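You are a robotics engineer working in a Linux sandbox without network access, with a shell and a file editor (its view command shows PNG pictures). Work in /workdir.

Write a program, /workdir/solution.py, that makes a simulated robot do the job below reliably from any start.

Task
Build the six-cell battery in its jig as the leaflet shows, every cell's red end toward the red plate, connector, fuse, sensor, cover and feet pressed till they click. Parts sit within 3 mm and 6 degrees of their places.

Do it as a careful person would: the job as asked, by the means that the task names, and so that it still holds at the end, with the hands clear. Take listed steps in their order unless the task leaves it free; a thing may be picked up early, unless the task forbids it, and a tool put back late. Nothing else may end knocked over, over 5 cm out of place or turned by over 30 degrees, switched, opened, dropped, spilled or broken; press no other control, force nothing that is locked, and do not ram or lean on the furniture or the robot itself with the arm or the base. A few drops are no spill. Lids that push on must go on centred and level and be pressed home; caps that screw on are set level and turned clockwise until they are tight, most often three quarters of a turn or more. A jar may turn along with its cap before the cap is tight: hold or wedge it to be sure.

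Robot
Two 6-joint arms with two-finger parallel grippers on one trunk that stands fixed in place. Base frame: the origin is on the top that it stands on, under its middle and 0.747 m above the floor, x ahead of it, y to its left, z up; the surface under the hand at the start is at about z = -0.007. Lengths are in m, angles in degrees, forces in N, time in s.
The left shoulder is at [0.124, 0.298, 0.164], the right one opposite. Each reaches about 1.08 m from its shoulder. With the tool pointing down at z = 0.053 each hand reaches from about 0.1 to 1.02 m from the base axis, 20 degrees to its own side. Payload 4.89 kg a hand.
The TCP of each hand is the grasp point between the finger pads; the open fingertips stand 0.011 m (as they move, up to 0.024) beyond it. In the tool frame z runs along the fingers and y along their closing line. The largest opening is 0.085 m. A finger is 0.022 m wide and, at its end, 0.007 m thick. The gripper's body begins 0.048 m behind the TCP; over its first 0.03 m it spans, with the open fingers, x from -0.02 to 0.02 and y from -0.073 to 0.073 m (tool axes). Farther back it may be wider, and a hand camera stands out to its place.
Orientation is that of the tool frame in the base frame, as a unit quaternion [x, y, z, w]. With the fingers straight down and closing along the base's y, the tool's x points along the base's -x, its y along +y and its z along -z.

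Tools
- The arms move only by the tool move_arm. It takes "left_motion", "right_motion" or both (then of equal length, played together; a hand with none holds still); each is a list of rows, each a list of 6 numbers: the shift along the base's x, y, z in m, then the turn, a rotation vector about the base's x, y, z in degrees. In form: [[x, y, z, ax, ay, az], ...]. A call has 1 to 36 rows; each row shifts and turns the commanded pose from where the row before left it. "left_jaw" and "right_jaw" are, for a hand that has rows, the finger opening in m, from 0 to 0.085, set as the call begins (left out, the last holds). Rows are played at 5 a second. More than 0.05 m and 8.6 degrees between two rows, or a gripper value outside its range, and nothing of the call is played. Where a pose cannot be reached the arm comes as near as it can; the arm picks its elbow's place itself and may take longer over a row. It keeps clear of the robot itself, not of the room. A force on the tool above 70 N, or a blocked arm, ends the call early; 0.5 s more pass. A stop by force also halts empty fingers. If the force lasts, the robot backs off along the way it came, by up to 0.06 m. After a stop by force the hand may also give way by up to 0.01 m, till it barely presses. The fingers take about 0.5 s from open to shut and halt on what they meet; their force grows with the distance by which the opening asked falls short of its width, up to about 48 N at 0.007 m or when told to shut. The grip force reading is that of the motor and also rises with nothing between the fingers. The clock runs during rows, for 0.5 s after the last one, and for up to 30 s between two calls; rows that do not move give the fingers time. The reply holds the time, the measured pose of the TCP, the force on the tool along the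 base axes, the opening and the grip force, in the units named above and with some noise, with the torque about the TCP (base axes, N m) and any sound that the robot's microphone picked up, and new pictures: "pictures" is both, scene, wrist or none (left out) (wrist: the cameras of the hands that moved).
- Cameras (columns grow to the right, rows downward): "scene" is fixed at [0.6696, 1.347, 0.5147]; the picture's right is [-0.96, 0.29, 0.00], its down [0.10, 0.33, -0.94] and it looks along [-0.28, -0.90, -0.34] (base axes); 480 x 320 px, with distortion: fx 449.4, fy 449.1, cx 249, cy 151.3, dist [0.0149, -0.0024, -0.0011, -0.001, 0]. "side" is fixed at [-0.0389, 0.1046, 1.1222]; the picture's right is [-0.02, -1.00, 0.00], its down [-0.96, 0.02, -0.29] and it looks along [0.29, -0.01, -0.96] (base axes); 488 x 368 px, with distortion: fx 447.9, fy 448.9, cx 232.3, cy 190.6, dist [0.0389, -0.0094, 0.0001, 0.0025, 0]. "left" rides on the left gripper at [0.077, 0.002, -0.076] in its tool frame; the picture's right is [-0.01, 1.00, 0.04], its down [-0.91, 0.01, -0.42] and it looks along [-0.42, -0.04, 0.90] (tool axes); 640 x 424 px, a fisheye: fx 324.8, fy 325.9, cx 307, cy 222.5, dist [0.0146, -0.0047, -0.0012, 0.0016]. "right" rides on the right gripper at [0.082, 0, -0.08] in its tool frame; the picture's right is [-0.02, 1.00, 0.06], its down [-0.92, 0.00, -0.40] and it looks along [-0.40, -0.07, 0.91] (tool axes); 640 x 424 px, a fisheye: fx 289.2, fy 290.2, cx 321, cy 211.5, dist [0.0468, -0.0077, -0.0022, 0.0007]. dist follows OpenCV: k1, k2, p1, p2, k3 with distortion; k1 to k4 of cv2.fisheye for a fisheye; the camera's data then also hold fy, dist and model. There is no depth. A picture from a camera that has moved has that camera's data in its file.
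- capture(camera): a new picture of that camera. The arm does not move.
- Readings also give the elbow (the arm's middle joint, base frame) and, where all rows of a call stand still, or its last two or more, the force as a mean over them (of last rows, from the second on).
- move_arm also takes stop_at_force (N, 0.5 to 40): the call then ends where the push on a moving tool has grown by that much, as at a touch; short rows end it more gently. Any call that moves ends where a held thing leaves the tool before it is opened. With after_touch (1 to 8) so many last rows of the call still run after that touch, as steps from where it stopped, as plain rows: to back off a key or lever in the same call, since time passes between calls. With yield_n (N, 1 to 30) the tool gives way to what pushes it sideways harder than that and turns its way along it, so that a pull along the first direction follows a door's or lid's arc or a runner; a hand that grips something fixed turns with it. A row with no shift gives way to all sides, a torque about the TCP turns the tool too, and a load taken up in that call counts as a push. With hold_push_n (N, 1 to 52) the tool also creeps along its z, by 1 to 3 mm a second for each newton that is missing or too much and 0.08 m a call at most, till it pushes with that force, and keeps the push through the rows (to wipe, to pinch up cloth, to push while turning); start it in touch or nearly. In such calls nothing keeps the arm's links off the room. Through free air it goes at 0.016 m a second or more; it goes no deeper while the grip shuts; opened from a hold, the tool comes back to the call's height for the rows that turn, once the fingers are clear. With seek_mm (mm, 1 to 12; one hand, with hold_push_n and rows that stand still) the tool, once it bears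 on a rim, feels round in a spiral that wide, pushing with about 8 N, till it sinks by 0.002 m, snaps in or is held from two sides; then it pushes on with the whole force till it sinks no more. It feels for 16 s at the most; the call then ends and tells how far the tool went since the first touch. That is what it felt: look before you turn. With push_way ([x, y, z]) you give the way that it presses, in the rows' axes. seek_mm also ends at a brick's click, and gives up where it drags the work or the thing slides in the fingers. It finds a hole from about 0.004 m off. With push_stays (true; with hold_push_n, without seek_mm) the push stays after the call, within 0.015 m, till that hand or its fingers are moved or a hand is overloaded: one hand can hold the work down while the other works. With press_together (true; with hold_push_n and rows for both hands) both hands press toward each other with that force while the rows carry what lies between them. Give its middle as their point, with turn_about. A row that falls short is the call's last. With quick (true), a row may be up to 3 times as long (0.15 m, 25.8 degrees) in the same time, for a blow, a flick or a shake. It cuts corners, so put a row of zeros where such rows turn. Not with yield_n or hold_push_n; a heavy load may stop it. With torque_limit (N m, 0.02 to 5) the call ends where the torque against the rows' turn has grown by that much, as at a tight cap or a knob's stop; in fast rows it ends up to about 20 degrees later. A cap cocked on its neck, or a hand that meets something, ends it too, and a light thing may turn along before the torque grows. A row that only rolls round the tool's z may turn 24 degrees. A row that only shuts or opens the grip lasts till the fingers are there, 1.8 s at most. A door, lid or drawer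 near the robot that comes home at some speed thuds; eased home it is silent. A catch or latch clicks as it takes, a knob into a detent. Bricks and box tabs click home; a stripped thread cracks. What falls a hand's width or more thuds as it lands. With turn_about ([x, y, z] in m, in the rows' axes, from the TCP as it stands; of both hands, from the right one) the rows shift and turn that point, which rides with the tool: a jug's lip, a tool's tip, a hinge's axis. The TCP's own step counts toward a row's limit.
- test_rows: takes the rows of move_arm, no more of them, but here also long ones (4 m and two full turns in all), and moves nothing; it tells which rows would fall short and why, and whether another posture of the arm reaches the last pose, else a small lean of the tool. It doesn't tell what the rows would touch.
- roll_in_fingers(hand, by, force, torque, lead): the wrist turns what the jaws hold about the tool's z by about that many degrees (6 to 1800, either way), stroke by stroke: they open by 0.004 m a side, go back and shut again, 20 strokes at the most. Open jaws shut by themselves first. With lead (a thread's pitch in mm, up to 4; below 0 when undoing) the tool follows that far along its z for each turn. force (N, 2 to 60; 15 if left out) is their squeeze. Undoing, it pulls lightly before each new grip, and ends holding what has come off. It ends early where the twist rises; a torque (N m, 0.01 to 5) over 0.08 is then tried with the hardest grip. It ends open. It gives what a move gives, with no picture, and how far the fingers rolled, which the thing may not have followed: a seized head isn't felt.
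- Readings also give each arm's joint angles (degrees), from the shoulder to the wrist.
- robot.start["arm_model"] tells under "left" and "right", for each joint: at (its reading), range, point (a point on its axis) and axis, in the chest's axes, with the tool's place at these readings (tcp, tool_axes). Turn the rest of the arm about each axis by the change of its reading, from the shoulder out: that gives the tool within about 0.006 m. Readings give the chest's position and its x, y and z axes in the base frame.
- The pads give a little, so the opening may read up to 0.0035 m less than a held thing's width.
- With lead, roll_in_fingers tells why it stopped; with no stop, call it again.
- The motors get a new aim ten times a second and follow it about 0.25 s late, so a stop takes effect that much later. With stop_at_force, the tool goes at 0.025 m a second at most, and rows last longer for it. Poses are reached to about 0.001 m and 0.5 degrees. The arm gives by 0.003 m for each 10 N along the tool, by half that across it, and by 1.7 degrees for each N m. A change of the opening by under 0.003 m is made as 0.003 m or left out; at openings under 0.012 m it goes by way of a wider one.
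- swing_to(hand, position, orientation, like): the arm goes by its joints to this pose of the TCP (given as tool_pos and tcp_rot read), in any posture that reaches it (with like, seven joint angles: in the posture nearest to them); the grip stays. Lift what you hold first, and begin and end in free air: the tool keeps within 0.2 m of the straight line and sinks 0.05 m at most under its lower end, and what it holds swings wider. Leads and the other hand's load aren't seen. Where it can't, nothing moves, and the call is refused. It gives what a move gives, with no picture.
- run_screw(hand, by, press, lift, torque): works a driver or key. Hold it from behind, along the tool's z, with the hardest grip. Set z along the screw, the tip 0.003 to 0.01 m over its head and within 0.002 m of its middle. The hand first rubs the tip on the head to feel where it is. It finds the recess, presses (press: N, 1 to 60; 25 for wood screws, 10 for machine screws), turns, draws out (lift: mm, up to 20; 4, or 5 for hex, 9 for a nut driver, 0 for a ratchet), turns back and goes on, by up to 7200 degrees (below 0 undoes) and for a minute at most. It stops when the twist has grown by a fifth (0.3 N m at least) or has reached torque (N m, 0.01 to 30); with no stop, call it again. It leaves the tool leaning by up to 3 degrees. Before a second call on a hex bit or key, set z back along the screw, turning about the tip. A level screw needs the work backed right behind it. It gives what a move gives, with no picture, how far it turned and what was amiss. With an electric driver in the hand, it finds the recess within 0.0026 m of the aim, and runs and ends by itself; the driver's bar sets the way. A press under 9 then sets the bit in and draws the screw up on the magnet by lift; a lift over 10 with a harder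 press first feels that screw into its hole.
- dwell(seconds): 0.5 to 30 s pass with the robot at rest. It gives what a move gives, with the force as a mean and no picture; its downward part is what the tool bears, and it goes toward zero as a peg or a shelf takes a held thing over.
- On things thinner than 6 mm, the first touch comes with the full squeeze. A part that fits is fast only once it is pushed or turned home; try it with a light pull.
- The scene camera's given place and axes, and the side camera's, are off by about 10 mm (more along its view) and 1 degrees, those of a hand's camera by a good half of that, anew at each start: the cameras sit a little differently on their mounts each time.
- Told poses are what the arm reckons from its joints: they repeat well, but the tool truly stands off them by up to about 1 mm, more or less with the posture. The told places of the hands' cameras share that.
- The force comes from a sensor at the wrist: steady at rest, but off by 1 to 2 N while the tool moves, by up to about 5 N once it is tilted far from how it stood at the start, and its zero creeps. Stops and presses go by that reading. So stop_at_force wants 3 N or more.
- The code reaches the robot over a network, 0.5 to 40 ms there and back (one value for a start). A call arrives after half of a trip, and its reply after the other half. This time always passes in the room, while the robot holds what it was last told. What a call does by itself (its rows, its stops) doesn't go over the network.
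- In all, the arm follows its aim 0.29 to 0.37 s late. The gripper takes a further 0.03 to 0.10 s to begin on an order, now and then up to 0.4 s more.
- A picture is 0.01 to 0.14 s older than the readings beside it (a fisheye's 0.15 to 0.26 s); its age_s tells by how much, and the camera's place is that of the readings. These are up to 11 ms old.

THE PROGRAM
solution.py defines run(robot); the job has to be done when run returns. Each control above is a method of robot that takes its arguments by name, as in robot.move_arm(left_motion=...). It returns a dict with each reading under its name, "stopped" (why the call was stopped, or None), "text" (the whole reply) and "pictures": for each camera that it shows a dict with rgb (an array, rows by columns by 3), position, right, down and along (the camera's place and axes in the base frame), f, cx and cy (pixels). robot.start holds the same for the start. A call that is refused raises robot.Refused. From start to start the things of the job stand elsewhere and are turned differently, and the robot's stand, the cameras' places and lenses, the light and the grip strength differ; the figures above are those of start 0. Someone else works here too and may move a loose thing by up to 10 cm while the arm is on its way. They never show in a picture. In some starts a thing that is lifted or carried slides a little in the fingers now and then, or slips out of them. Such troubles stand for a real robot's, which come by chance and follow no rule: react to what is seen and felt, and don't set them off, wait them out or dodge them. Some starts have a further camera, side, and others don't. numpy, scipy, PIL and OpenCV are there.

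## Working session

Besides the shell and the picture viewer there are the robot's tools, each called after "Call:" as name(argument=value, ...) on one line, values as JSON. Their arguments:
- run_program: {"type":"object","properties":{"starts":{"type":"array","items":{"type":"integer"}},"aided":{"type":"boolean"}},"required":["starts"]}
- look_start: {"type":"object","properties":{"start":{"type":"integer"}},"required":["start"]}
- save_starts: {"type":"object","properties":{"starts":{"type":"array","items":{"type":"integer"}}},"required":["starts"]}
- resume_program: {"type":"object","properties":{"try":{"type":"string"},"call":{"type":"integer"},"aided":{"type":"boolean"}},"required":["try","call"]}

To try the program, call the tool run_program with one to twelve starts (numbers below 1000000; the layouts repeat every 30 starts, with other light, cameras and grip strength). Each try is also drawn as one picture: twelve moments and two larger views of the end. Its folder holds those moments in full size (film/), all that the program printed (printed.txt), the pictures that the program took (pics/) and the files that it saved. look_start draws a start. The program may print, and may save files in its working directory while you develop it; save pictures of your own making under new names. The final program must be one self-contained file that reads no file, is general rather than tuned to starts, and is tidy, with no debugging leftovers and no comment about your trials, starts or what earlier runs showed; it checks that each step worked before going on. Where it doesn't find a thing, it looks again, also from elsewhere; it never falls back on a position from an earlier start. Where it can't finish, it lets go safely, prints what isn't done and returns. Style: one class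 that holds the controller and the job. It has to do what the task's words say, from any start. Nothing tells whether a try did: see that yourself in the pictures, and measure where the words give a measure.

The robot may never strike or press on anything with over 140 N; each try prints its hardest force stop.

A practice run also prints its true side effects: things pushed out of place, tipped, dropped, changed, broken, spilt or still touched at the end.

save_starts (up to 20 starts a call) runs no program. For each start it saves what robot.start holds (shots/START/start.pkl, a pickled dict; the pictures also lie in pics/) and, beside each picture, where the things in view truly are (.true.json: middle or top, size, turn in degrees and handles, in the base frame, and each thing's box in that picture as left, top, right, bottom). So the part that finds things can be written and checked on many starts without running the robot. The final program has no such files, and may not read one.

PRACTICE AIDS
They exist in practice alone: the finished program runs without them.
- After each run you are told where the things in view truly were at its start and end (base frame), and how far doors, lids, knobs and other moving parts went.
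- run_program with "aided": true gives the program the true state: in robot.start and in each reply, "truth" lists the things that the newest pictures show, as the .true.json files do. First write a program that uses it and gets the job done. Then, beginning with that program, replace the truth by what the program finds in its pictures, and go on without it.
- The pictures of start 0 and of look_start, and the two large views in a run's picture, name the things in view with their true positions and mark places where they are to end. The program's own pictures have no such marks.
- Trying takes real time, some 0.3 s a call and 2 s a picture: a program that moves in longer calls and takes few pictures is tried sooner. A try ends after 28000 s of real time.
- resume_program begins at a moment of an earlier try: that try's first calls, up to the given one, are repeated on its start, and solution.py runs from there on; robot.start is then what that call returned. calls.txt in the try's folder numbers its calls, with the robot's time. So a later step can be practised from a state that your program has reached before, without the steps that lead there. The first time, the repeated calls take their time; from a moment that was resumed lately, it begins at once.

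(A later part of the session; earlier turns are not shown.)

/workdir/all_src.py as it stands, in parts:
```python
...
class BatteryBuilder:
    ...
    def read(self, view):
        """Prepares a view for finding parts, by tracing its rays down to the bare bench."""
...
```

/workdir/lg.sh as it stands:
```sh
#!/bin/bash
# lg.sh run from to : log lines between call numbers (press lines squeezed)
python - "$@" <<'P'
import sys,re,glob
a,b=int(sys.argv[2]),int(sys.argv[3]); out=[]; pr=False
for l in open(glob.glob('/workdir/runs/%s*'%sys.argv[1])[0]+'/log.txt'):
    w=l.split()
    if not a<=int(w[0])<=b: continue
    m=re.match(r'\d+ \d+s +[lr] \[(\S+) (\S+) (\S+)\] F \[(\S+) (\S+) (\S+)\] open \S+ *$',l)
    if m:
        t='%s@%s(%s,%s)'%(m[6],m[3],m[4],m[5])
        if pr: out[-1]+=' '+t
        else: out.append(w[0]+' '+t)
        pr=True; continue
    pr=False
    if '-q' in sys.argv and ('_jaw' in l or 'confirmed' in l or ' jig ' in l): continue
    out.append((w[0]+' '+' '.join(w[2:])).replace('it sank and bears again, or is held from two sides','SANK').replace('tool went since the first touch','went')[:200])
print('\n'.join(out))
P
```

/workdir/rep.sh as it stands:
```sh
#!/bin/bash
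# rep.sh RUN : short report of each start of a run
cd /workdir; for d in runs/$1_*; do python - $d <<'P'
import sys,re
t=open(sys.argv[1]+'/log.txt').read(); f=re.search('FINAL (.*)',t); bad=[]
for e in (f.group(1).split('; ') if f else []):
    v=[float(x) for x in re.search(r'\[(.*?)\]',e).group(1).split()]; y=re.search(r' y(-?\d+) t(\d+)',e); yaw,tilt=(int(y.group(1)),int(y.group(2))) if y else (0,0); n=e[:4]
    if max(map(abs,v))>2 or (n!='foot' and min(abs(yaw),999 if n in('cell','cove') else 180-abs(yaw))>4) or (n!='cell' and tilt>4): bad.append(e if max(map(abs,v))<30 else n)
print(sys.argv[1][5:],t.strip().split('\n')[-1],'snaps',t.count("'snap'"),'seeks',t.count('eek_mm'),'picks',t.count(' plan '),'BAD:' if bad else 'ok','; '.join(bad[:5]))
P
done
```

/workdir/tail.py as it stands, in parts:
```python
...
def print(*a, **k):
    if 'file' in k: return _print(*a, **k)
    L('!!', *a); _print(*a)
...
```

Call:
run_program(starts=[96,97,98,99,100,101,102], aided=true)

```text
start 96: the program ran to its end; ended at 1319 s after 1108 calls; force stops 0; side effects: none; picture: runs/029_start96/film.png
truly, at the start (base frame, m): battery shell middle [0.4, 0.346, 0.014], turned -88.0 degrees; minus plate middle [0.45, 0.111, 0.007], turned 147.0 degrees; link plate middle [0.266, 0.426, 0.007], turned -160.0 degrees; link plate middle [0.179, 0.101, 0.007], turned -84.0 degrees; plus plate middle [0.304, 0.314, 0.013], turned 98.0 degrees; battery cell middle [0.27, -0.081, 0.008], turned -173.0 degrees; battery cell middle [0.171, -0.127, 0.011], turned -35.0 degrees; battery cell middle [0.436, -0.006, 0.008], turned 116.0 degrees; battery cell middle [0.417, -0.483, 0.008], turned 43.0 degrees; battery cell middle [0.337, -0.348, 0.014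], turned 80.0 degrees; battery cell middle [0.441, -0.146, 0.014], turned -16.0 degrees; protection board middle [0.449, -0.246, 0.002], turned 75.0 degrees; battery connector middle [0.248, -0.223, 0.009], turned -49.0 degrees; thermal fuse middle [0.257, -0.293, 0.009], turned -111.0 degrees; heat sensor middle [0.156, 0.04, 0.003], turned -18.0 degrees; battery cover middle [0.575, 0.427, 0.011], turned 13.0 degrees
truly, at the end (base frame, m): battery shell middle [0.328, 0.067, 0.018], turned -101.0 degrees; minus plate middle [0.344, 0.172, 0.02], turned -101.0 degrees; link plate middle [0.33, 0.102, 0.02], turned 79.0 degrees; link plate middle [0.316, 0.033, 0.02], turned 79.0 degrees; plus plate middle [0.302, -0.036, 0.02], turned -101.0 degrees; battery cell middle [0.348, 0.135, 0.021], turned -101.0 degrees; battery cell middle [0.334, 0.066, 0.021], turned -101.0 degrees; battery cell middle [0.32, -0.004, 0.021], turned -101.0 degrees; battery cell middle [0.299, 0.0, 0.021], turned -101.0 degrees; battery cell middle [0.312, 0.07, 0.021], turned -101.0 degrees; battery cell middle [0.326, 0.139, 0.021], turned -101.0 degrees; protection board middle [0.358, 0.106, 0.021], turned -102.0 degrees; battery connector middle [0.346, 0.045, 0.022], turned -101.0 degrees; thermal fuse middle [0.34, 0.016, 0.021], turned 79.0 degrees; heat sensor middle [0.336, -0.005, 0.021], turned -101.0 degrees; battery cover middle [0.328, 0.067, 0.027], turned -101.0 degrees
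The battery is built.

start 97: the program ran to its end; ended at 1291 s after 1099 calls; force stops 0; side effects: none; picture: runs/029_start97/film.png
truly, at the start (base frame, m): battery shell middle [0.526, 0.196, 0.007], turned 39.0 degrees; minus plate middle [0.383, 0.164, 0.006], turned -26.0 degrees; link plate middle [0.115, 0.116, 0.0], turned 75.0 degrees; link plate middle [0.438, -0.072, 0.0], turned 140.0 degrees; plus plate middle [0.455, 0.318, 0.003], turned -170.0 degrees; battery cell middle [0.197, -0.112, 0.0], turned -72.0 degrees; battery cell middle [0.408, -0.215, 0.0], turned 25.0 degrees; battery cell middle [0.159, -0.194, 0.0], turned -123.0 degrees; battery cell middle [0.458, -0.328, 0.007], turned -98.0 degrees; battery cell middle [0.281, -0.641, 0.0], turned -166.0 degrees; battery cell middle [0.206, -0.422, 0.007], turned 111.0 degrees; protection board middle [0.257, -0.55, 0.007], turned 62.0 degrees; battery connector middle [0.4, -0.32, 0.001], turned -146.0 degrees; thermal fuse middle [0.399, -0.459, 0.001], turned -112.0 degrees; heat sensor middle [0.4, -0.531, 0.001], turned -179.0 degrees; battery cover middle [0.266, 0.325, 0.001], turned -4.0 degrees
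truly, at the end (base frame, m): battery shell middle [0.322, -0.141, 0.011], turned -96.0 degrees; minus plate middle [0.329, -0.028, 0.014], turned 84.0 degrees; link plate middle [0.32, -0.103, 0.014], turned 84.0 degrees; link plate middle [0.312, -0.178, 0.014], turned -96.0 degrees; plus plate middle [0.304, -0.254, 0.014], turned 84.0 degrees; battery cell middle [0.313, -0.064, 0.014], turned -96.0 degrees; battery cell middle [0.305, -0.14, 0.014], turned -96.0 degrees; battery cell middle [0.327, -0.142, 0.014], turned -96.0 degrees; battery cell middle [0.296, -0.215, 0.014], turned -96.0 degrees; battery cell middle [0.319, -0.217, 0.014], turned -96.0 degrees; protection board middle [0.35, -0.098, 0.014], turned 84.0 degrees; battery connector middle [0.343, -0.163, 0.016], turned 84.0 degrees; thermal fuse middle [0.339, -0.195, 0.014], turned -97.0 degrees; battery cover middle [0.322, -0.141, 0.021], turned -96.0 degrees; rubber foot middle [0.355, -0.045, 0.029], turned 52.0 degrees; rubber foot middle [0.334, -0.242, 0.029], turned -36.0 degrees
The battery is built.

start 98: the program ran to its end; ended at 1526 s after 1277 calls; force stops 0; side effects: none; picture: runs/029_start98/film.png
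truly, at the start (base frame, m): battery shell middle [0.606, 0.369, 0.005], turned -54.0 degrees; minus plate middle [0.464, 0.088, 0.0], turned 150.0 degrees; link plate middle [0.314, 0.447, 0.006], turned -63.0 degrees; link plate middle [0.257, 0.361, 0.0], turned -69.0 degrees; plus plate middle [0.213, 0.467, 0.0], turned 118.0 degrees; battery cell middle [0.23, -0.192, 0.006], turned 131.0 degrees; battery cell middle [0.425, -0.394, 0.006], turned 120.0 degrees; battery cell middle [0.435, -0.001, 0.0], turned -172.0 degrees; battery cell middle [0.446, -0.492, 0.0], turned -129.0 degrees; battery cell middle [0.501, -0.242, 0.0], turned -121.0 degrees; battery cell middle [0.211, -0.319, 0.006], turned -60.0 degrees; protection board middle [0.302, -0.143, 0.006], turned 23.0 degrees; battery connector middle [0.133, 0.089, -0.005], turned -61.0 degrees; thermal fuse middle [0.373, -0.334, 0.001], turned -167.0 degrees; heat sensor middle [0.413, -0.054, -0.005], turned -36.0 degrees; battery cover middle [0.429, 0.344, 0.003], turned 84.0 degrees
truly, at the end (base frame, m): battery shell middle [0.338, 0.055, 0.011], turned -100.0 degrees; minus plate middle [0.352, 0.166, 0.013], turned -100.0 degrees; battery cell middle [0.332, -0.019, 0.014], turned -100.0 degrees; battery cell middle [0.321, 0.058, 0.014], turned -100.0 degrees; battery cell middle [0.345, 0.054, 0.014], turned -100.0 degrees; battery cell middle [0.334, 0.131, 0.014], turned -100.0 degrees; battery cell middle [0.309, -0.015, 0.014], turned -100.0 degrees; battery cell middle [0.356, 0.128, 0.014], turned -100.0 degrees; protection board middle [0.369, 0.096, 0.014], turned -100.0 degrees; battery connector middle [0.358, 0.033, 0.015], turned 80.0 degrees; thermal fuse middle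 [0.352, 0.002, 0.013], turned 80.0 degrees; heat sensor middle [0.348, -0.021, 0.013], turned 80.0 degrees; battery cover middle [0.338, 0.055, 0.02], turned -100.0 degrees; rubber foot middle [0.344, -0.045, 0.028], turned -126.0 degrees; rubber foot middle [0.377, 0.147, 0.028], turned -100.0 degrees; leaflet middle [0.62, 0.024, 0.12], turned -100.0 degrees
shell: the left arm stopped short: stopped in row 26 (left hand): the held thing left the tool; the commanded pose is now the measured one
plus plate: there is no free way for the right arm
cell: the right arm stopped short: stopped in row 6 (right hand): the held thing left the tool; the commanded pose is now the measured one
The battery is built.

start 99: the program ran to its end; ended at 1606 s after 1250 calls; force stops 0; side effects: none; picture: runs/029_start99/film.png
truly, at the start (base frame, m): battery shell middle [0.322, 0.399, 0.01], turned -99.0 degrees; minus plate middle [0.193, 0.122, 0.003], turned 168.0 degrees; link plate middle [0.19, 0.476, 0.003], turned -46.0 degrees; link plate middle [0.402, 0.261, 0.009], turned 70.0 degrees; plus plate middle [0.257, 0.541, 0.009], turned 121.0 degrees; battery cell middle [0.351, -0.049, 0.004], turned -134.0 degrees; battery cell middle [0.461, -0.414, 0.004], turned 45.0 degrees; battery cell middle [0.413, 0.115, 0.004], turned -143.0 degrees; battery cell middle [0.031, -0.109, 0.004], turned 53.0 degrees; battery cell middle [0.202, -0.429, 0.004], turned -149.0 degrees; battery cell middle [0.058, -0.211, 0.004], turned 63.0 degrees; protection board middle [0.343, -0.148, 0.01], turned 91.0 degrees; battery connector middle [0.105, 0.101, -0.001], turned 56.0 degrees; thermal fuse middle [0.173, 0.057, -0.001], turned -19.0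 degrees; heat sensor middle [0.422, -0.041, -0.001], turned -160.0 degrees; battery cover middle [0.563, 0.357, 0.004], turned 17.0 degrees
truly, at the end (base frame, m): battery shell middle [0.278, 0.093, 0.015], turned -98.0 degrees; minus plate middle [0.287, 0.201, 0.017], turned 82.0 degrees; link plate middle [0.278, 0.129, 0.017], turned 82.0 degrees; plus plate middle [0.258, -0.015, 0.017], turned -97.0 degrees; battery cell middle [0.275, 0.02, 0.017], turned -98.0 degrees; battery cell middle [0.252, 0.022, 0.017], turned -98.0 degrees; battery cell middle [0.293, 0.164, 0.017], turned -98.0 degrees; battery cell middle [0.283, 0.092, 0.017], turned -97.0 degrees; battery cell middle [0.262, 0.094, 0.017], turned -98.0 degrees; battery cell middle [0.271, 0.167, 0.017], turned -98.0 degrees; protection board middle [0.306, 0.134, 0.017], turned -98.0 degrees; battery connector middle [0.298, 0.071, 0.019], turned -97.0 degrees; thermal fuse middle [0.294, 0.041, 0.018], turned -97.0 degrees; heat sensor middle [0.291, 0.019, 0.018], turned -98.0 degrees; battery cover middle [0.278, 0.093, 0.023], turned -98.0 degrees; rubber foot middle [0.287, -0.004, 0.031], turned 31.0 degrees
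shell: the fingers didn't close on the foot
shell: the foot wasn't where it had been seen
cell: the right arm can't go that way
cell: the left arm can't go that way
The battery is built.

start 100: the program ran to its end; ended at 1504 s after 1227 calls; force stops 0; side effects: none; picture: runs/029_start100/film.png
truly, at the start (base frame, m): battery shell middle [0.287, 0.253, 0.007], turned -92.0 degrees; link plate middle [0.294, 0.393, 0.006], turned 96.0 degrees; link plate middle [0.12, -0.118, 0.0], turned 171.0 degrees; battery cell middle [0.221, -0.617, 0.0], turned -86.0 degrees; battery cell middle [0.176, -0.425, 0.006], turned -50.0 degrees; battery cell middle [0.309, -0.346, 0.006], turned 91.0 degrees; battery cell middle [0.421, -0.204, 0.0], turned 116.0 degrees; battery cell middle [0.538, -0.317, 0.0], turned -36.0 degrees; battery cell middle [0.254, -0.586, 0.0], turned 155.0 degrees; protection board middle [0.212, -0.307, 0.006], turned 28.0 degrees; battery connector middle [0.395, -0.057, -0.005], turned 140.0 degrees; thermal fuse middle [0.15, -0.245, -0.001], turned -122.0 degrees; heat sensor middle [0.427, -0.545, -0.005], turned -108.0 degrees; battery cover middle [0.452, 0.334, 0.001], turned -60.0 degrees; rubber foot middle [0.275, -0.445, 0.005], turned -173.0 degrees; rubber foot middle [0.458, -0.397, -0.001], turned -14.0 degrees
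truly, at the end (base frame, m): battery shell middle [0.26, -0.057, 0.011], turned -93.0 degrees; link plate middle [0.254, -0.092, 0.013], turned 87.0 degrees; battery cell middle [0.269, 0.013, 0.013], turned -93.0 degrees; battery cell middle [0.244, -0.057, 0.013], turned -93.0 degrees; battery cell middle [0.266, -0.058, 0.013], turned -93.0 degrees; battery cell middle [0.247, 0.015, 0.013], turned -93.0 degrees; battery cell middle [0.241, -0.127, 0.013], turned -93.0 degrees; battery cell middle [0.262, -0.129, 0.013], turned -93.0 degrees; protection board middle [0.284, -0.014, 0.013], turned -93.0 degrees; battery connector middle [0.281, -0.076, 0.015], turned 87.0 degrees; thermal fuse middle [0.28, -0.106, 0.014], turned -92.0 degrees; battery cover middle [0.26, -0.057, 0.019], turned -93.0 degrees; rubber foot middle [0.277, -0.151, 0.027], turned -20.0 degrees; rubber foot middle [0.286, 0.035, 0.027], turned -162.0 degrees; leaflet middle [0.566, -0.034, 0.126], turned -97.0 degrees
shell: the shell has moved
cell: the right arm can't go that way
The battery is built.

start 101: the program ran to its end; ended at 1391 s after 1146 calls; force stops 0; side effects: none; picture: runs/029_start101/film.png
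truly, at the start (base frame, m): battery shell middle [0.239, 0.332, 0.009], turned -78.0 degrees; minus plate middle [0.151, 0.03, 0.002], turned -45.0 degrees; link plate middle [0.173, 0.289, 0.008], turned -172.0 degrees; link plate middle [0.197, 0.176, 0.008], turned -90.0 degrees; plus plate middle [0.136, 0.237, 0.006], turned 98.0 degrees; battery cell middle [0.21, -0.11, 0.002], turned 132.0 degrees; battery cell middle [0.434, -0.429, 0.008], turned 128.0 degrees; battery cell middle [0.395, 0.04, 0.002], turned 158.0 degrees; battery cell middle [0.606, -0.307, 0.002], turned 60.0 degrees; battery cell middle [0.178, -0.198, 0.002], turned 106.0 degrees; battery cell middle [0.295, -0.19, 0.008], turned 22.0 degrees; protection board middle [0.279, -0.423, 0.008], turned -38.0 degrees; battery connector middle [0.391, -0.041, -0.003], turned 114.0 degrees; thermal fuse middle [0.442, -0.356, 0.004], turned -86.0 degrees; heat sensor middle [0.131, -0.063, -0.003], turned 173.0 degrees; battery cover middle [0.352, 0.339, 0.005], turned -83.0 degrees
truly, at the end (base frame, m): battery shell middle [0.287, 0.001, 0.013], turned -79.0 degrees; minus plate middle [0.262, 0.103, 0.014], turned -79.0 degrees; link plate middle [0.276, 0.034, 0.014], turned -80.0 degrees; link plate middle [0.289, -0.035, 0.014], turned -79.0 degrees; plus plate middle [0.302, -0.104, 0.014], turned 101.0 degrees; battery cell middle [0.305, -0.067, 0.015], turned -79.0 degrees; battery cell middle [0.258, 0.067, 0.015], turned -79.0 degrees; battery cell middle [0.285, -0.071, 0.015], turned -79.0 degrees; battery cell middle [0.271, -0.002, 0.015], turned -79.0 degrees; battery cell middle [0.279, 0.07, 0.015], turned -79.0 degrees; battery cell middle [0.292, 0.002,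 0.015], turned -79.0 degrees; protection board middle [0.3, 0.048, 0.015], turned -79.0 degrees; battery connector middle [0.312, -0.013, 0.016], turned 101.0 degrees; thermal fuse middle [0.317, -0.042, 0.015], turned -79.0 degrees; battery cover middle [0.287, 0.001, 0.021], turned -79.0 degrees; rubber foot middle [0.291, 0.095, 0.029], turned 135.0 degrees
The battery is built.

start 102: the program ran to its end; ended at 1562 s after 1282 calls; force stops 0; side effects: none; picture: runs/029_start102/film.png
truly, at the start (base frame, m): battery shell middle [0.356, 0.251, 0.012], turned 122.0 degrees; minus plate middle [0.35, 0.009, 0.005], turned -4.0 degrees; link plate middle [0.097, 0.146, 0.005], turned -96.0 degrees; link plate middle [0.184, 0.17, 0.011], turned 129.0 degrees; plus plate middle [0.22, 0.219, 0.011], turned 99.0 degrees; battery cell middle [0.17, -0.127, 0.005], turned 37.0 degrees; battery cell middle [0.367, -0.252, 0.009], turned -72.0 degrees; battery cell middle [0.305, -0.385, 0.011], turned 162.0 degrees; battery cell middle [0.31, -0.56, 0.011], turned -46.0 degrees; battery cell middle [0.184, -0.222, 0.005], turned -48.0 degrees; battery cell middle [0.342, -0.167, 0.005], turned -74.0 degrees; protection board middle [0.263, -0.274, 0.002], turned 175.0 degrees; battery connector middle [0.43, -0.544, 0.006], turned 21.0 degrees; thermal fuse middle [0.167, -0.481, 0.0], turned 61.0 degrees; heat sensor middle [0.209, -0.47, 0.006], turned -35.0 degrees; battery cover middle [0.1, 0.301, 0.007], turned 178.0 degrees
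truly, at the end (base frame, m): battery shell middle [0.258, -0.113, 0.016], turned -85.0 degrees; minus plate middle [0.244, -0.007, 0.018], turned 95.0 degrees; link plate middle [0.256, -0.149, 0.018], turned -85.0 degrees; plus plate middle [0.262, -0.22, 0.018], turned 95.0 degrees; battery cell middle [0.264, -0.112, 0.018], turned -85.0 degrees; battery cell middle [0.236, -0.043, 0.018], turned -85.0 degrees; battery cell middle [0.242, -0.114, 0.018], turned -85.0 degrees; battery cell middle [0.258, -0.041, 0.018], turned -85.0 degrees; battery cell middle [0.248, -0.185, 0.018], turned -85.0 degrees; protection board middle [0.276, -0.067, 0.018], turned 95.0 degrees; battery connector middle [0.281, -0.129, 0.02], turned -85.0 degrees; battery cover middle [0.258, -0.113, 0.025], turned -85.0 degrees; rubber foot middle [0.272, -0.018, 0.032], turned -34.0 degrees; rubber foot middle [0.288, -0.204, 0.032], turned -98.0 degrees; leaflet middle [0.558, -0.092, 0.124], turned -85.0 degrees
shell: the left arm stopped short: stopped in row 29 (left hand): the held thing left the tool; the commanded pose is now the measured one
cell: the right arm stopped short: stopped in row 6 (right hand): the held thing left the tool; the commanded pose is now the measured one
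cover: the right arm stopped short: stopped in row 3 (right hand): the held thing left the tool; the commanded pose is now the measured one
cover: the right arm stopped short: stopped in row 13 (right hand): the held thing left the tool; the commanded pose is now the measured one
The battery is built.
```

```bash
cd /workdir && cat > lf.sh <<'E'
#!/bin/bash
# leaflet shift per run
cd /workdir; python - $1 <<'P'
import sys,re,glob,numpy as np
o=[]
for f in sorted(glob.glob('runs/%s_*/log.txt'%sys.argv[1])):
    m=re.findall(r'leaflet \[(.*?)\] (\S+)',open(f).read()); v=np.array([[*map(float,a.split()),float(b)] for a,b in m])
    o.append('%s:%s'%(f.split('start')[1].split('/')[0],np.abs(v[-1]-v[0]).max().round(1) if len(v)>1 else '?'))
print('leaflet moved',' '.join(o))
P
E
chmod +x lf.sh; echo './lf.sh $1' >> rep.sh; ./rep.sh 029
```

```text
029_start100 1226 1503s done wall 1582 cpu 250 snaps 6 seeks 0 picks 27 ok 
029_start101 1145 1390s done wall 1472 cpu 225 snaps 6 seeks 0 picks 24 ok 
029_start102 1281 1561s done wall 1674 cpu 258 snaps 6 seeks 0 picks 27 ok 
029_start96 1107 1319s done wall 1356 cpu 183 snaps 6 seeks 0 picks 23 ok 
029_start97 1098 1291s done wall 1393 cpu 203 snaps 6 seeks 0 picks 22 BAD: foot [-0 -0.2 2.5] y148 t0; foot [0.3 -0.5 2.5] y60 t0
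029_start98 1276 1526s done wall 1632 cpu 236 snaps 6 seeks 0 picks 25 ok 
029_start99 1249 1605s done wall 1640 cpu 238 snaps 6 seeks 0 picks 27 ok 
leaflet moved 100:1.0 101:0.5 102:0.6 96:0.2 97:0.5 98:0.6 99:0.7
```

Call:
run_program(starts=[105,106,108,109,110,111,112], aided=true)

```text
start 105: the program ran to its end; ended at 1430 s after 1152 calls; force stops 0; side effects: none; picture: runs/030_start105/film.png
truly, at the start (base frame, m): battery shell middle [0.177, 0.026, 0.008], turned 90.0 degrees; minus plate middle [0.409, 0.029, 0.01], turned -159.0 degrees; link plate middle [0.333, 0.165, 0.013], turned -120.0 degrees; link plate middle [0.312, 0.126, 0.013], turned 121.0 degrees; plus plate middle [0.102, 0.245, 0.007], turned -32.0 degrees; battery cell middle [0.115, -0.142, 0.007], turned 150.0 degrees; battery cell middle [0.277, -0.305, 0.013], turned 165.0 degrees; battery cell middle [0.351, -0.384, 0.013], turned 174.0 degrees; battery cell middle [0.379, -0.093, 0.007], turned -112.0 degrees; battery cell middle [0.491, -0.455, 0.007], turned -67.0 degrees; battery cell middle [0.471, -0.505, 0.007], turned -46.0 degrees; protection board middle [0.413, -0.254, 0.007], turned -135.0 degrees; battery connector middle [0.187, -0.125, 0.002], turned 85.0 degrees; thermal fuse middle [0.127, -0.237, 0.002], turned -45.0 degrees; heat sensor middle [0.289, -0.389, 0.008], turned 43.0 degrees; battery cover middle [0.509, 0.186, 0.009], turned 103.0 degrees
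truly, at the end (base frame, m): battery shell middle [0.287, -0.123, 0.018], turned -96.0 degrees; minus plate middle [0.293, -0.016, 0.02], turned -96.0 degrees; link plate middle [0.285, -0.087, 0.02], turned 84.0 degrees; link plate middle [0.278, -0.158, 0.02], turned -96.0 degrees; battery cell middle [0.293, -0.124, 0.02], turned -96.0 degrees; battery cell middle [0.3, -0.053, 0.02], turned -96.0 degrees; battery cell middle [0.285, -0.195, 0.02], turned -96.0 degrees; battery cell middle [0.263, -0.193, 0.02], turned -96.0 degrees; battery cell middle [0.27, -0.122, 0.02], turned -96.0 degrees; battery cell middle [0.278, -0.051, 0.02], turned -96.0 degrees; protection board middle [0.313, -0.082, 0.02], turned -96.0 degrees; battery connector middle [0.307, -0.144, 0.022], turned -96.0 degrees; thermal fuse middle [0.304, -0.174, 0.02], turned -96.0 degrees; battery cover middle [0.287, -0.123, 0.026], turned -96.0 degrees; rubber foot middle [0.299, -0.218, 0.034], turned 121.0 degrees; rubber foot middle [0.318, -0.033, 0.034], turned 107.0 degrees
connector: the right arm stopped short: stopped in row 19 (right hand): the held thing left the tool; the commanded pose is now the measured one
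cell: the right arm stopped short: stopped in row 3 (right hand): the held thing left the tool; the commanded pose is now the measured one
The battery is built.

start 106: the program ran to its end; ended at 1410 s after 1119 calls; force stops 0; side effects: none; picture: runs/030_start106/film.png
truly, at the start (base frame, m): battery shell middle [0.322, 0.361, 0.013], turned -78.0 degrees; minus plate middle [0.164, 0.074, 0.006], turned 128.0 degrees; link plate middle [0.217, 0.326, 0.012], turned 105.0 degrees; link plate middle [0.221, 0.232, 0.012], turned 119.0 degrees; plus plate middle [0.159, 0.277, 0.006], turned -162.0 degrees; battery cell middle [0.338, -0.15, 0.013], turned 43.0 degrees; battery cell middle [0.256, -0.31, 0.013], turned -173.0 degrees; battery cell middle [0.362, -0.42, 0.013], turned -43.0 degrees; battery cell middle [0.409, -0.042, 0.006], turned 81.0 degrees; battery cell middle [0.528, -0.261, 0.01], turned -13.0 degrees; battery cell middle [0.237, -0.197, 0.013], turned 95.0 degrees; protection board middle [0.208, -0.259, 0.01], turned 172.0 degrees; battery connector middle [0.382, -0.246, 0.007], turned -18.0 degrees; thermal fuse middle [0.334, -0.327, 0.007], turned -10.0 degrees; heat sensor middle [0.232, -0.06, 0.001], turned -30.0 degrees; battery cover middle [0.492, 0.403, 0.008], turned -6.0 degrees
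truly, at the end (base frame, m): battery shell middle [0.317, 0.031, 0.017], turned -86.0 degrees; minus plate middle [0.303, 0.143, 0.019], turned 94.0 degrees; link plate middle [0.308, 0.068, 0.019], turned 94.0 degrees; link plate middle [0.314, -0.007, 0.019], turned 94.0 degrees; plus plate middle [0.319, -0.082, 0.019], turned 94.0 degrees; battery cell middle [0.322, 0.031, 0.02], turned -86.0 degrees; battery cell middle [0.294, 0.104, 0.02], turned -86.0 degrees; battery cell middle [0.299, 0.029, 0.02], turned -86.0 degrees; battery cell middle [0.317, 0.106, 0.02], turned -86.0 degrees; battery cell middle [0.305, -0.046, 0.02], turned -86.0 degrees; battery cell middle [0.327, -0.044, 0.02], turned -86.0 degrees; protection board middle [0.336, 0.079, 0.02], turned 94.0 degrees; battery connector middle [0.341, 0.013, 0.022], turned -86.0 degrees; thermal fuse middle [0.343, -0.019, 0.021], turned 94.0 degrees; heat sensor middle [0.345, -0.042, 0.02], turned 94.0 degrees; battery cover middle [0.317, 0.031, 0.027], turned -86.0 degrees
shell: the left arm stopped short: stopped in row 9 (left hand): the held thing left the tool; the commanded pose is now the measured one
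The battery is built.

start 108: the program ran to its end; ended at 1821 s after 1377 calls; force stops 0; side effects: none; picture: runs/030_start108/film.png
truly, at the start (base frame, m): battery shell middle [0.395, 0.246, 0.01], turned -92.0 degrees; minus plate middle [0.086, 0.038, 0.003], turned -60.0 degrees; link plate middle [0.491, 0.394, 0.002], turned -96.0 degrees; link plate middle [0.306, 0.125, 0.009], turned 143.0 degrees; plus plate middle [0.194, 0.31, 0.003], turned 3.0 degrees; battery cell middle [0.234, -0.494, 0.01], turned 104.0 degrees; battery cell middle [0.388, -0.336, 0.01], turned -80.0 degrees; battery cell middle [0.301, -0.545, 0.004], turned -165.0 degrees; battery cell middle [0.417, -0.25, 0.01], turned 4.0 degrees; battery cell middle [0.487, -0.566, 0.004], turned 44.0 degrees; battery cell middle [0.172, -0.371, 0.007], turned -30.0 degrees; protection board middle [0.448, 0.024, 0.004], turned -79.0 degrees; battery connector middle [0.262, -0.278, 0.006], turned 111.0 degrees; thermal fuse middle [0.159, -0.491, -0.001], turned 72.0 degrees; heat sensor middle [0.338, -0.27, 0.005], turned 126.0 degrees; battery cover middle [0.554, 0.24, 0.006], turned -33.0 degrees
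truly, at the end (base frame, m): battery shell middle [0.319, -0.054, 0.014], turned -96.0 degrees; minus plate middle [0.324, 0.05, 0.016], turned -96.0 degrees; plus plate middle [0.303, -0.157, 0.016], turned -96.0 degrees; battery cell middle [0.309, 0.016, 0.017], turned -96.0 degrees; battery cell middle [0.317, -0.124, 0.017], turned -96.0 degrees; battery cell middle [0.303, -0.053, 0.017], turned -96.0 degrees; battery cell middle [0.331, 0.014, 0.017], turned -96.0 degrees; battery cell middle [0.296, -0.122, 0.017], turned -96.0 degrees; battery cell middle [0.324, -0.055, 0.017], turned -96.0 degrees; protection board middle [0.344, -0.014, 0.017], turned -96.0 degrees; battery connector middle [0.338, -0.073, 0.018], turned -96.0 degrees; thermal fuse middle [0.335, -0.102, 0.016], turned -96.0 degrees; battery cover middle [0.319, -0.054, 0.023], turned -96.0 degrees; rubber foot middle [0.348, 0.034, 0.03], turned 145.0 degrees; rubber foot middle [0.331, -0.146, 0.03], turned -98.0 degrees; leaflet middle [0.604, -0.12, 0.118], turned -92.0 degrees
cell: the left arm can't go that way
cell: the right arm can't go that way
cell: the right arm can't go that way
cell: the left arm can't go that way
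cell: the left arm can't go that way
cell: the left arm can't go that way
cell: the right arm can't go that way
cell: the right arm can't go that way
cell: the right arm can't go that way
The battery is built.

start 109: the program ran to its end; ended at 1558 s after 1232 calls; force stops 0; side effects: none; picture: runs/030_start109/film.png
truly, at the start (base frame, m): battery shell middle [0.526, 0.383, 0.011], turned 58.0 degrees; minus plate middle [0.484, 0.203, 0.005], turned 31.0 degrees; link plate middle [0.236, 0.536, 0.005], turned 54.0 degrees; link plate middle [0.251, 0.387, 0.003], turned -7.0 degrees; plus plate middle [0.282, 0.449, 0.011], turned 3.0 degrees; battery cell middle [0.429, 0.005, 0.005], turned 123.0 degrees; battery cell middle [0.253, -0.307, 0.011], turned 5.0 degrees; battery cell middle [0.499, -0.377, 0.005], turned -13.0 degrees; battery cell middle [0.199, 0.012, 0.005], turned 66.0 degrees; battery cell middle [0.495, -0.213, 0.005], turned -88.0 degrees; battery cell middle [0.337, -0.111, 0.011], turned -25.0 degrees; protection board middle [0.441, 0.121, 0.005], turned -47.0 degrees; battery connector middle [0.188, -0.297, 0.006], turned -60.0 degrees; thermal fuse middle [0.309, -0.252, 0.006], turned -14.0 degrees; heat sensor middle [0.039, -0.202, 0.0], turned -77.0 degrees; battery cover middle [0.367, 0.417, 0.008], turned 77.0 degrees
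truly, at the end (base frame, m): battery shell middle [0.319, 0.078, 0.015], turned -97.0 degrees; minus plate middle [0.326, 0.183, 0.017], turned 83.0 degrees; link plate middle [0.309, 0.044, 0.017], turned 83.0 degrees; plus plate middle [0.3, -0.026, 0.017], turned 83.0 degrees; battery cell middle [0.325, 0.077, 0.018], turned -97.0 degrees; battery cell middle [0.311, 0.15, 0.018], turned -97.0 degrees; battery cell middle [0.303, 0.079, 0.018], turned -97.0 degrees; battery cell middle [0.332, 0.147, 0.018], turned -97.0 degrees; battery cell middle [0.294, 0.01, 0.018], turned -97.0 degrees; battery cell middle [0.316, 0.007, 0.018], turned -97.0 degrees; protection board middle [0.345, 0.118, 0.018], turned 83.0 degrees; battery connector middle [0.338, 0.058, 0.019], turned -97.0 degrees; thermal fuse middle [0.334, 0.028, 0.019], turned -97.0 degrees; heat sensor middle [0.332, 0.007, 0.018], turned -97.0 degrees; battery cover middle [0.319, 0.078, 0.024], turned -97.0 degrees; rubber foot middle [0.351, 0.166, 0.031], turned 70.0 degrees
cell: the left arm stopped short: stopped in row 6 (left hand): the held thing left the tool; the commanded pose is now the measured one
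The battery is built.

start 110: the program ran to its end; ended at 1333 s after 1064 calls; force stops 0; side effects: none; picture: runs/030_start110/film.png
truly, at the start (base frame, m): battery shell middle [0.454, 0.31, 0.01], turned 49.0 degrees; minus plate middle [0.338, 0.22, 0.009], turned 1.0 degrees; link plate middle [0.203, 0.37, 0.009], turned -127.0 degrees; link plate middle [0.235, 0.229, 0.009], turned 28.0 degrees; plus plate middle [0.158, 0.172, 0.003], turned -49.0 degrees; battery cell middle [0.081, -0.097, 0.004], turned -109.0 degrees; battery cell middle [0.569, -0.329, 0.004], turned -174.0 degrees; battery cell middle [0.327, -0.312, 0.01], turned 178.0 degrees; battery cell middle [0.133, -0.221, 0.004], turned -157.0 degrees; battery cell middle [0.437, -0.283, 0.01], turned 94.0 degrees; battery cell middle [0.398, -0.557, 0.004], turned -6.0 degrees; protection board middle [0.423, -0.004, 0.004], turned 104.0 degrees; battery connector middle [0.467, -0.053, -0.001], turned -176.0 degrees; thermal fuse middle [0.321, -0.261, 0.005], turned 41.0 degrees; heat sensor middle [0.627, -0.395, -0.001], turned -148.0 degrees; battery cover middle [0.272, 0.398, 0.007], turned -75.0 degrees
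truly, at the end (base frame, m): battery shell middle [0.316, -0.045, 0.014], turned -84.0 degrees; minus plate middle [0.301, 0.059, 0.016], turned -84.0 degrees; link plate middle [0.308, -0.011, 0.016], turned -84.0 degrees; link plate middle [0.314, -0.081, 0.016], turned -85.0 degrees; plus plate middle [0.321, -0.151, 0.016], turned 95.0 degrees; battery cell middle [0.328, -0.115, 0.017], turned -84.0 degrees; battery cell middle [0.307, -0.117, 0.017], turned -84.0 degrees; battery cell middle [0.321, -0.045, 0.017], turned -84.0 degrees; battery cell middle [0.314, 0.025, 0.017], turned -84.0 degrees; battery cell middle [0.3, -0.047, 0.017], turned -84.0 degrees; battery cell middle [0.293, 0.022, 0.017], turned -84.0 degrees; protection board middle [0.333, 0.0, 0.017], turned -84.0 degrees; battery connector middle [0.339, -0.061, 0.018], turned -84.0 degrees; thermal fuse middle [0.342, -0.09, 0.016], turned 95.0 degrees; heat sensor middle [0.344, -0.112, 0.016], turned -84.0 degrees; battery cover middle [0.316, -0.045, 0.023], turned -84.0 degrees
The battery is built.

start 111: the program ran to its end; ended at 1696 s after 1321 calls; force stops 0; side effects: none; picture: runs/030_start111/film.png
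truly, at the start (base frame, m): battery shell middle [0.357, 0.258, 0.009], turned -88.0 degrees; minus plate middle [0.241, 0.067, 0.002], turned 142.0 degrees; link plate middle [0.174, 0.337, 0.002], turned -91.0 degrees; link plate middle [0.209, -0.091, 0.002], turned -17.0 degrees; plus plate middle [0.199, 0.377, 0.002], turned -141.0 degrees; battery cell middle [0.183, -0.471, 0.008], turned -1.0 degrees; battery cell middle [0.267, -0.585, 0.002], turned 137.0 degrees; battery cell middle [0.285, -0.359, 0.008], turned -79.0 degrees; battery cell middle [0.366, -0.528, 0.006], turned -91.0 degrees; battery cell middle [0.431, -0.285, 0.008], turned -23.0 degrees; battery cell middle [0.503, -0.356, 0.002], turned -48.0 degrees; protection board middle [0.452, 0.041, 0.002], turned 145.0 degrees; battery connector middle [0.132, -0.171, -0.003], turned 55.0 degrees; thermal fuse middle [0.569, -0.325, -0.003], turned -1.0 degrees; heat sensor middle [0.246, -0.377, 0.003], turned -1.0 degrees; battery cover middle [0.489, 0.314, 0.005], turned -104.0 degrees
truly, at the end (base frame, m): battery shell middle [0.309, -0.053, 0.012], turned -95.0 degrees; battery cell middle [0.314, -0.053, 0.014], turned -95.0 degrees; battery cell middle [0.293, -0.051, 0.015], turned -95.0 degrees; battery cell middle [0.319, 0.014, 0.014], turned -95.0 degrees; battery cell middle [0.287, -0.119, 0.014], turned -95.0 degrees; battery cell middle [0.308, -0.121, 0.014], turned -95.0 degrees; battery cell middle [0.299, 0.016, 0.015], turned -95.0 degrees; protection board middle [0.333, -0.013, 0.014], turned -95.0 degrees; battery connector middle [0.328, -0.071, 0.016], turned -96.0 degrees; battery cover middle [0.309, -0.053, 0.02], turned -95.0 degrees; rubber foot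 middle [0.321, -0.142, 0.028], turned -85.0 degrees; rubber foot middle [0.337, 0.034, 0.028], turned -178.0 degrees; leaflet middle [0.6, -0.079, 0.116], turned -99.0 degrees
link plate: the right arm stopped short: stopped in row 13 (right hand): the held thing left the tool; the commanded pose is now the measured one
board: the right arm stopped short: stopped in row 22 (right hand): the held thing left the tool; the commanded pose is now the measured one
cell: the right arm stopped short: stopped in row 14 (right hand): the held thing left the tool; the commanded pose is now the measured one
cell: the right arm stopped short: stopped in row 20 (right hand): the held thing left the tool; the commanded pose is now the measured one
The battery is built.

start 112: the program ran to its end; ended at 1591 s after 1241 calls; force stops 0; side effects: none; picture: runs/030_start112/film.png
truly, at the start (base frame, m): battery shell middle [0.488, 0.394, 0.014], turned 162.0 degrees; minus plate middle [0.611, 0.254, 0.007], turned 78.0 degrees; link plate middle [0.311, 0.492, 0.013], turned 15.0 degrees; link plate middle [0.331, 0.311, 0.013], turned -167.0 degrees; plus plate middle [0.175, 0.298, 0.007], turned -58.0 degrees; battery cell middle [0.284, -0.448, 0.011], turned -131.0 degrees; battery cell middle [0.34, -0.232, 0.015], turned -70.0 degrees; battery cell middle [0.054, -0.178, 0.008], turned 56.0 degrees; battery cell middle [0.229, -0.338, 0.015], turned 178.0 degrees; battery cell middle [0.267, -0.255, 0.015], turned 91.0 degrees; battery cell middle [0.379, -0.418, 0.015], turned 81.0 degrees; protection board middle [0.485, -0.321, 0.012], turned -33.0 degrees; battery connector middle [0.345, -0.343, 0.01], turned 12.0 degrees; thermal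 fuse middle [0.439, -0.105, 0.002], turned 139.0 degrees; heat sensor middle [0.389, -0.35, 0.009], turned 96.0 degrees; battery cover middle [0.453, 0.182, 0.01], turned -102.0 degrees
truly, at the end (base frame, m): battery shell middle [0.333, 0.041, 0.019], turned -97.0 degrees; minus plate middle [0.342, 0.156, 0.021], turned -97.0 degrees; link plate middle [0.332, 0.08, 0.021], turned 83.0 degrees; link plate middle [0.322, 0.004, 0.021], turned -98.0 degrees; plus plate middle [0.312, -0.072, 0.021], turned -98.0 degrees; battery cell middle [0.339, 0.04, 0.022], turned -97.0 degrees; battery cell middle [0.306, -0.033, 0.022], turned -97.0 degrees; battery cell middle [0.329, -0.036, 0.022], turned -97.0 degrees; battery cell middle [0.348, 0.116, 0.022], turned -98.0 degrees; battery cell middle [0.325, 0.119, 0.022], turned -98.0 degrees; battery cell middle [0.315, 0.043, 0.022], turned -97.0 degrees; protection board middle [0.362, 0.086, 0.022], turned 83.0 degrees; battery connector middle [0.353, 0.019, 0.024], turned -98.0 degrees; thermal fuse middle [0.349, -0.013, 0.022], turned -97.0 degrees; heat sensor middle [0.346, -0.037, 0.022], turned -98.0 degrees; battery cover middle [0.333, 0.041, 0.029], turned -98.0 degrees
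The battery is built.
```

```bash
cd /workdir; ./rep.sh 030; grep -n "can't go" runs/030_start108/log.txt | head -3; n=$(grep "can't go" runs/030_start108/log.txt | head -1 | cut -d' ' -f1); m=$(grep "can't go" runs/030_start108/log.txt | tail -1 | cut -d' ' -f1); ./lg.sh 030_start108 $((n-15)) $((m+60)) -q | grep -v "examined\|confirmed" | cut -c1-330 | head -60
```

```text
030_start105 1151 1430s done wall 1545 cpu 237 snaps 6 seeks 0 picks 25 ok 
030_start106 1118 1410s done wall 1545 cpu 232 snaps 6 seeks 0 picks 22 BAD: fuse [0.9 -0.4 2.1] y-180 t1
030_start108 1376 1820s done wall 1822 cpu 277 snaps 6 seeks 0 picks 34 ok 
030_start109 1231 1558s done wall 1599 cpu 239 snaps 6 seeks 0 picks 26 BAD: fuse [0.4 -0.3 2.3] y0 t1
030_start110 1063 1333s done wall 1403 cpu 201 snaps 6 seeks 0 picks 22 ok 
030_start111 1320 1695s done wall 1716 cpu 253 snaps 6 seeks 0 picks 29 BAD: foot [-0.8 -0.8 2.2] y10 t0; foot [-0.7 -0.2 2.2] y-83 t0
030_start112 1240 1591s done wall 1697 cpu 303 snaps 6 seeks 0 picks 23 ok 
leaflet moved 105:0.5 106:0.8 108:0.4 109:0.8 110:0.9 111:1.3 112:0.7
187:704 938s !! cell: the left arm can't go that way
207:776 1040s !! cell: the right arm can't go that way
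215:799 1078s !! cell: the right arm can't go that way
699 plan left seat 0 w 63/75 tilt 30>0 tip [-0 0.3 0.5] [330.1 14.2 16.3]
704 test left hand would fall short: row 2 (row 2: the arm would meet the robot's body; short by 0.023 m and 0.0 degrees; no clear posture reaches the last pose from here; it does with the tool turned
704 !! cell: the left arm can't go that way
707 == cell [416.6 -250.9 9.7] wall 1065
716 plan right seat 0 w 63/75 tilt 1>0 tip [0 0 0.7] [330.1 14.2 16.3]
727 lower None err [-0.4 -0.2 0.1]
736 load [-0.3 -0.1 0.3 -0 0.1 -0] sup None est-true [0.4 -0.1 -0.8] yaw 0 tilt 0
740 lower None err [-0.2 -0.3 -0.3]
749 lower -0.8 err [0.3 0 -0.8]
753 == cell [171.8 -370.9 7.1] wall 1109
768 plan right seat 1 w 63/75 tilt 37>7 tip [0 -1.2 1.7] [323.7 -54.4 16.3]
776 test right hand would fall short: row 2 (row 2: the arm would meet the robot's body; short by 0.02 m and 0.0 degrees; no clear posture reaches the last pose from here; it does with the tool turned
776 !! cell: the right arm can't go that way
779 == cell [170.8 -370.7 7] wall 1143
791 plan right seat 1 w 63/75 tilt 37>7 tip [0 -1.2 1.7] [323.7 -54.4 16.3]
799 test right hand would fall short: row 2 (row 2: the arm would meet the robot's body; short by 0.02 m and 0.0 degrees; no clear posture reaches the last pose from here; it does with the tool turned
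799 !! cell: the right arm can't go that way
802 == cell [171.3 -370.5 7] wall 1171
817 plan left seat 1 w 63/75 tilt 37>7 tip [0 -1.2 1.7] [323.7 -54.4 16.3]
822 test left hand would fall short: row 2 (row 2: the arm would meet the robot's body; short by 0.02 m and 0.0 degrees; no clear posture reaches the last pose from here; it does with the tool turned 
822 !! cell: the left arm can't go that way
825 == cell [171.7 -371.1 6.9] wall 1200
834 plan left seat 1 w 63/75 tilt 45>0 tip [0 -2.5 3.2] [323.7 -54.4 16.3]
839 test left hand would fall short: row 2 (row 2: the arm would meet the robot's body; short by 0.017 m and 0.0 degrees; no clear posture reaches the last pose from here; it does with the tool turned
839 !! cell: the left arm can't go that way
842 == cell [171.5 -370.9 7] wall 1220
851 plan left seat 1 w 63/75 tilt 17>0 tip [-0 4.4 0.8] [323.7 -54.4 16.3]
857 test left hand would fall short: row 1, 2 (row 1: the arm would meet the robot's body; short by 0.007 m and 0.0 degrees; no clear posture reaches the last pose from here)
857 !! cell: the left arm can't go that way
860 == cell [171.6 -371.2 6.9] wall 1249
869 plan right seat 1 w 63/75 tilt 38>7 tip [0 -1.2 1.7] [323.7 -54.4 16.3]
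877 test right hand would fall short: row 2 (row 2: the arm would meet the robot's body; short by 0.02 m and 0.0 degrees; no clear posture reaches the last pose from here; it does with the tool turned
877 !! cell: the right arm can't go that way
880 == cell [171.4 -370.5 6.9] wall 1275
895 plan right seat 1 w 63/75 tilt 37>7 tip [0 -1.2 1.7] [323.7 -54.4 16.3]
903 test right hand would fall short: row 2 (row 2: the arm would meet the robot's body; short by 0.019 m and 0.0 degrees; no clear posture reaches the last pose from here; it does with the tool turne
903 !! cell: the right arm can't go that way
906 == cell [171 -370.4 7.1] wall 1307
918 plan right seat 1 w 63/75 tilt 61>15 tip [-0 -0.4 4.4] [323.7 -54.4 16.3]
926 test right hand would fall short: row 2 (row 2: the arm would meet the robot's body; short by 0.005 m and 0.0 degrees; no clear posture reaches the last pose from here; it does with the tool turne
926 !! cell: the right arm can't go that way
929 == cell [171.4 -370.7 7] wall 1336
944 plan left seat None w 18/30 tilt 24>30 tip [13.7 -0 -2.2] [183.2 -74.9 3.7]
952 lower -1.0 err [-0 -0 -1]
960 load [-2.5 -0.1 2.4 0 -0.2 0] sup None est-true [-3.9 -0.4 -1.7] yaw 0 tilt 1
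962 lower -0.8 err [0.4 -0.2 -0.8]
965 == cell [183.2 -74.9 3.7] wall 1378
974 plan left seat 1 w 63/75 tilt 0>0 tip [0 0 0.7] [323.7 -54.4 16.3]
982 lower None err [0.1 -0.2 0.1]
```

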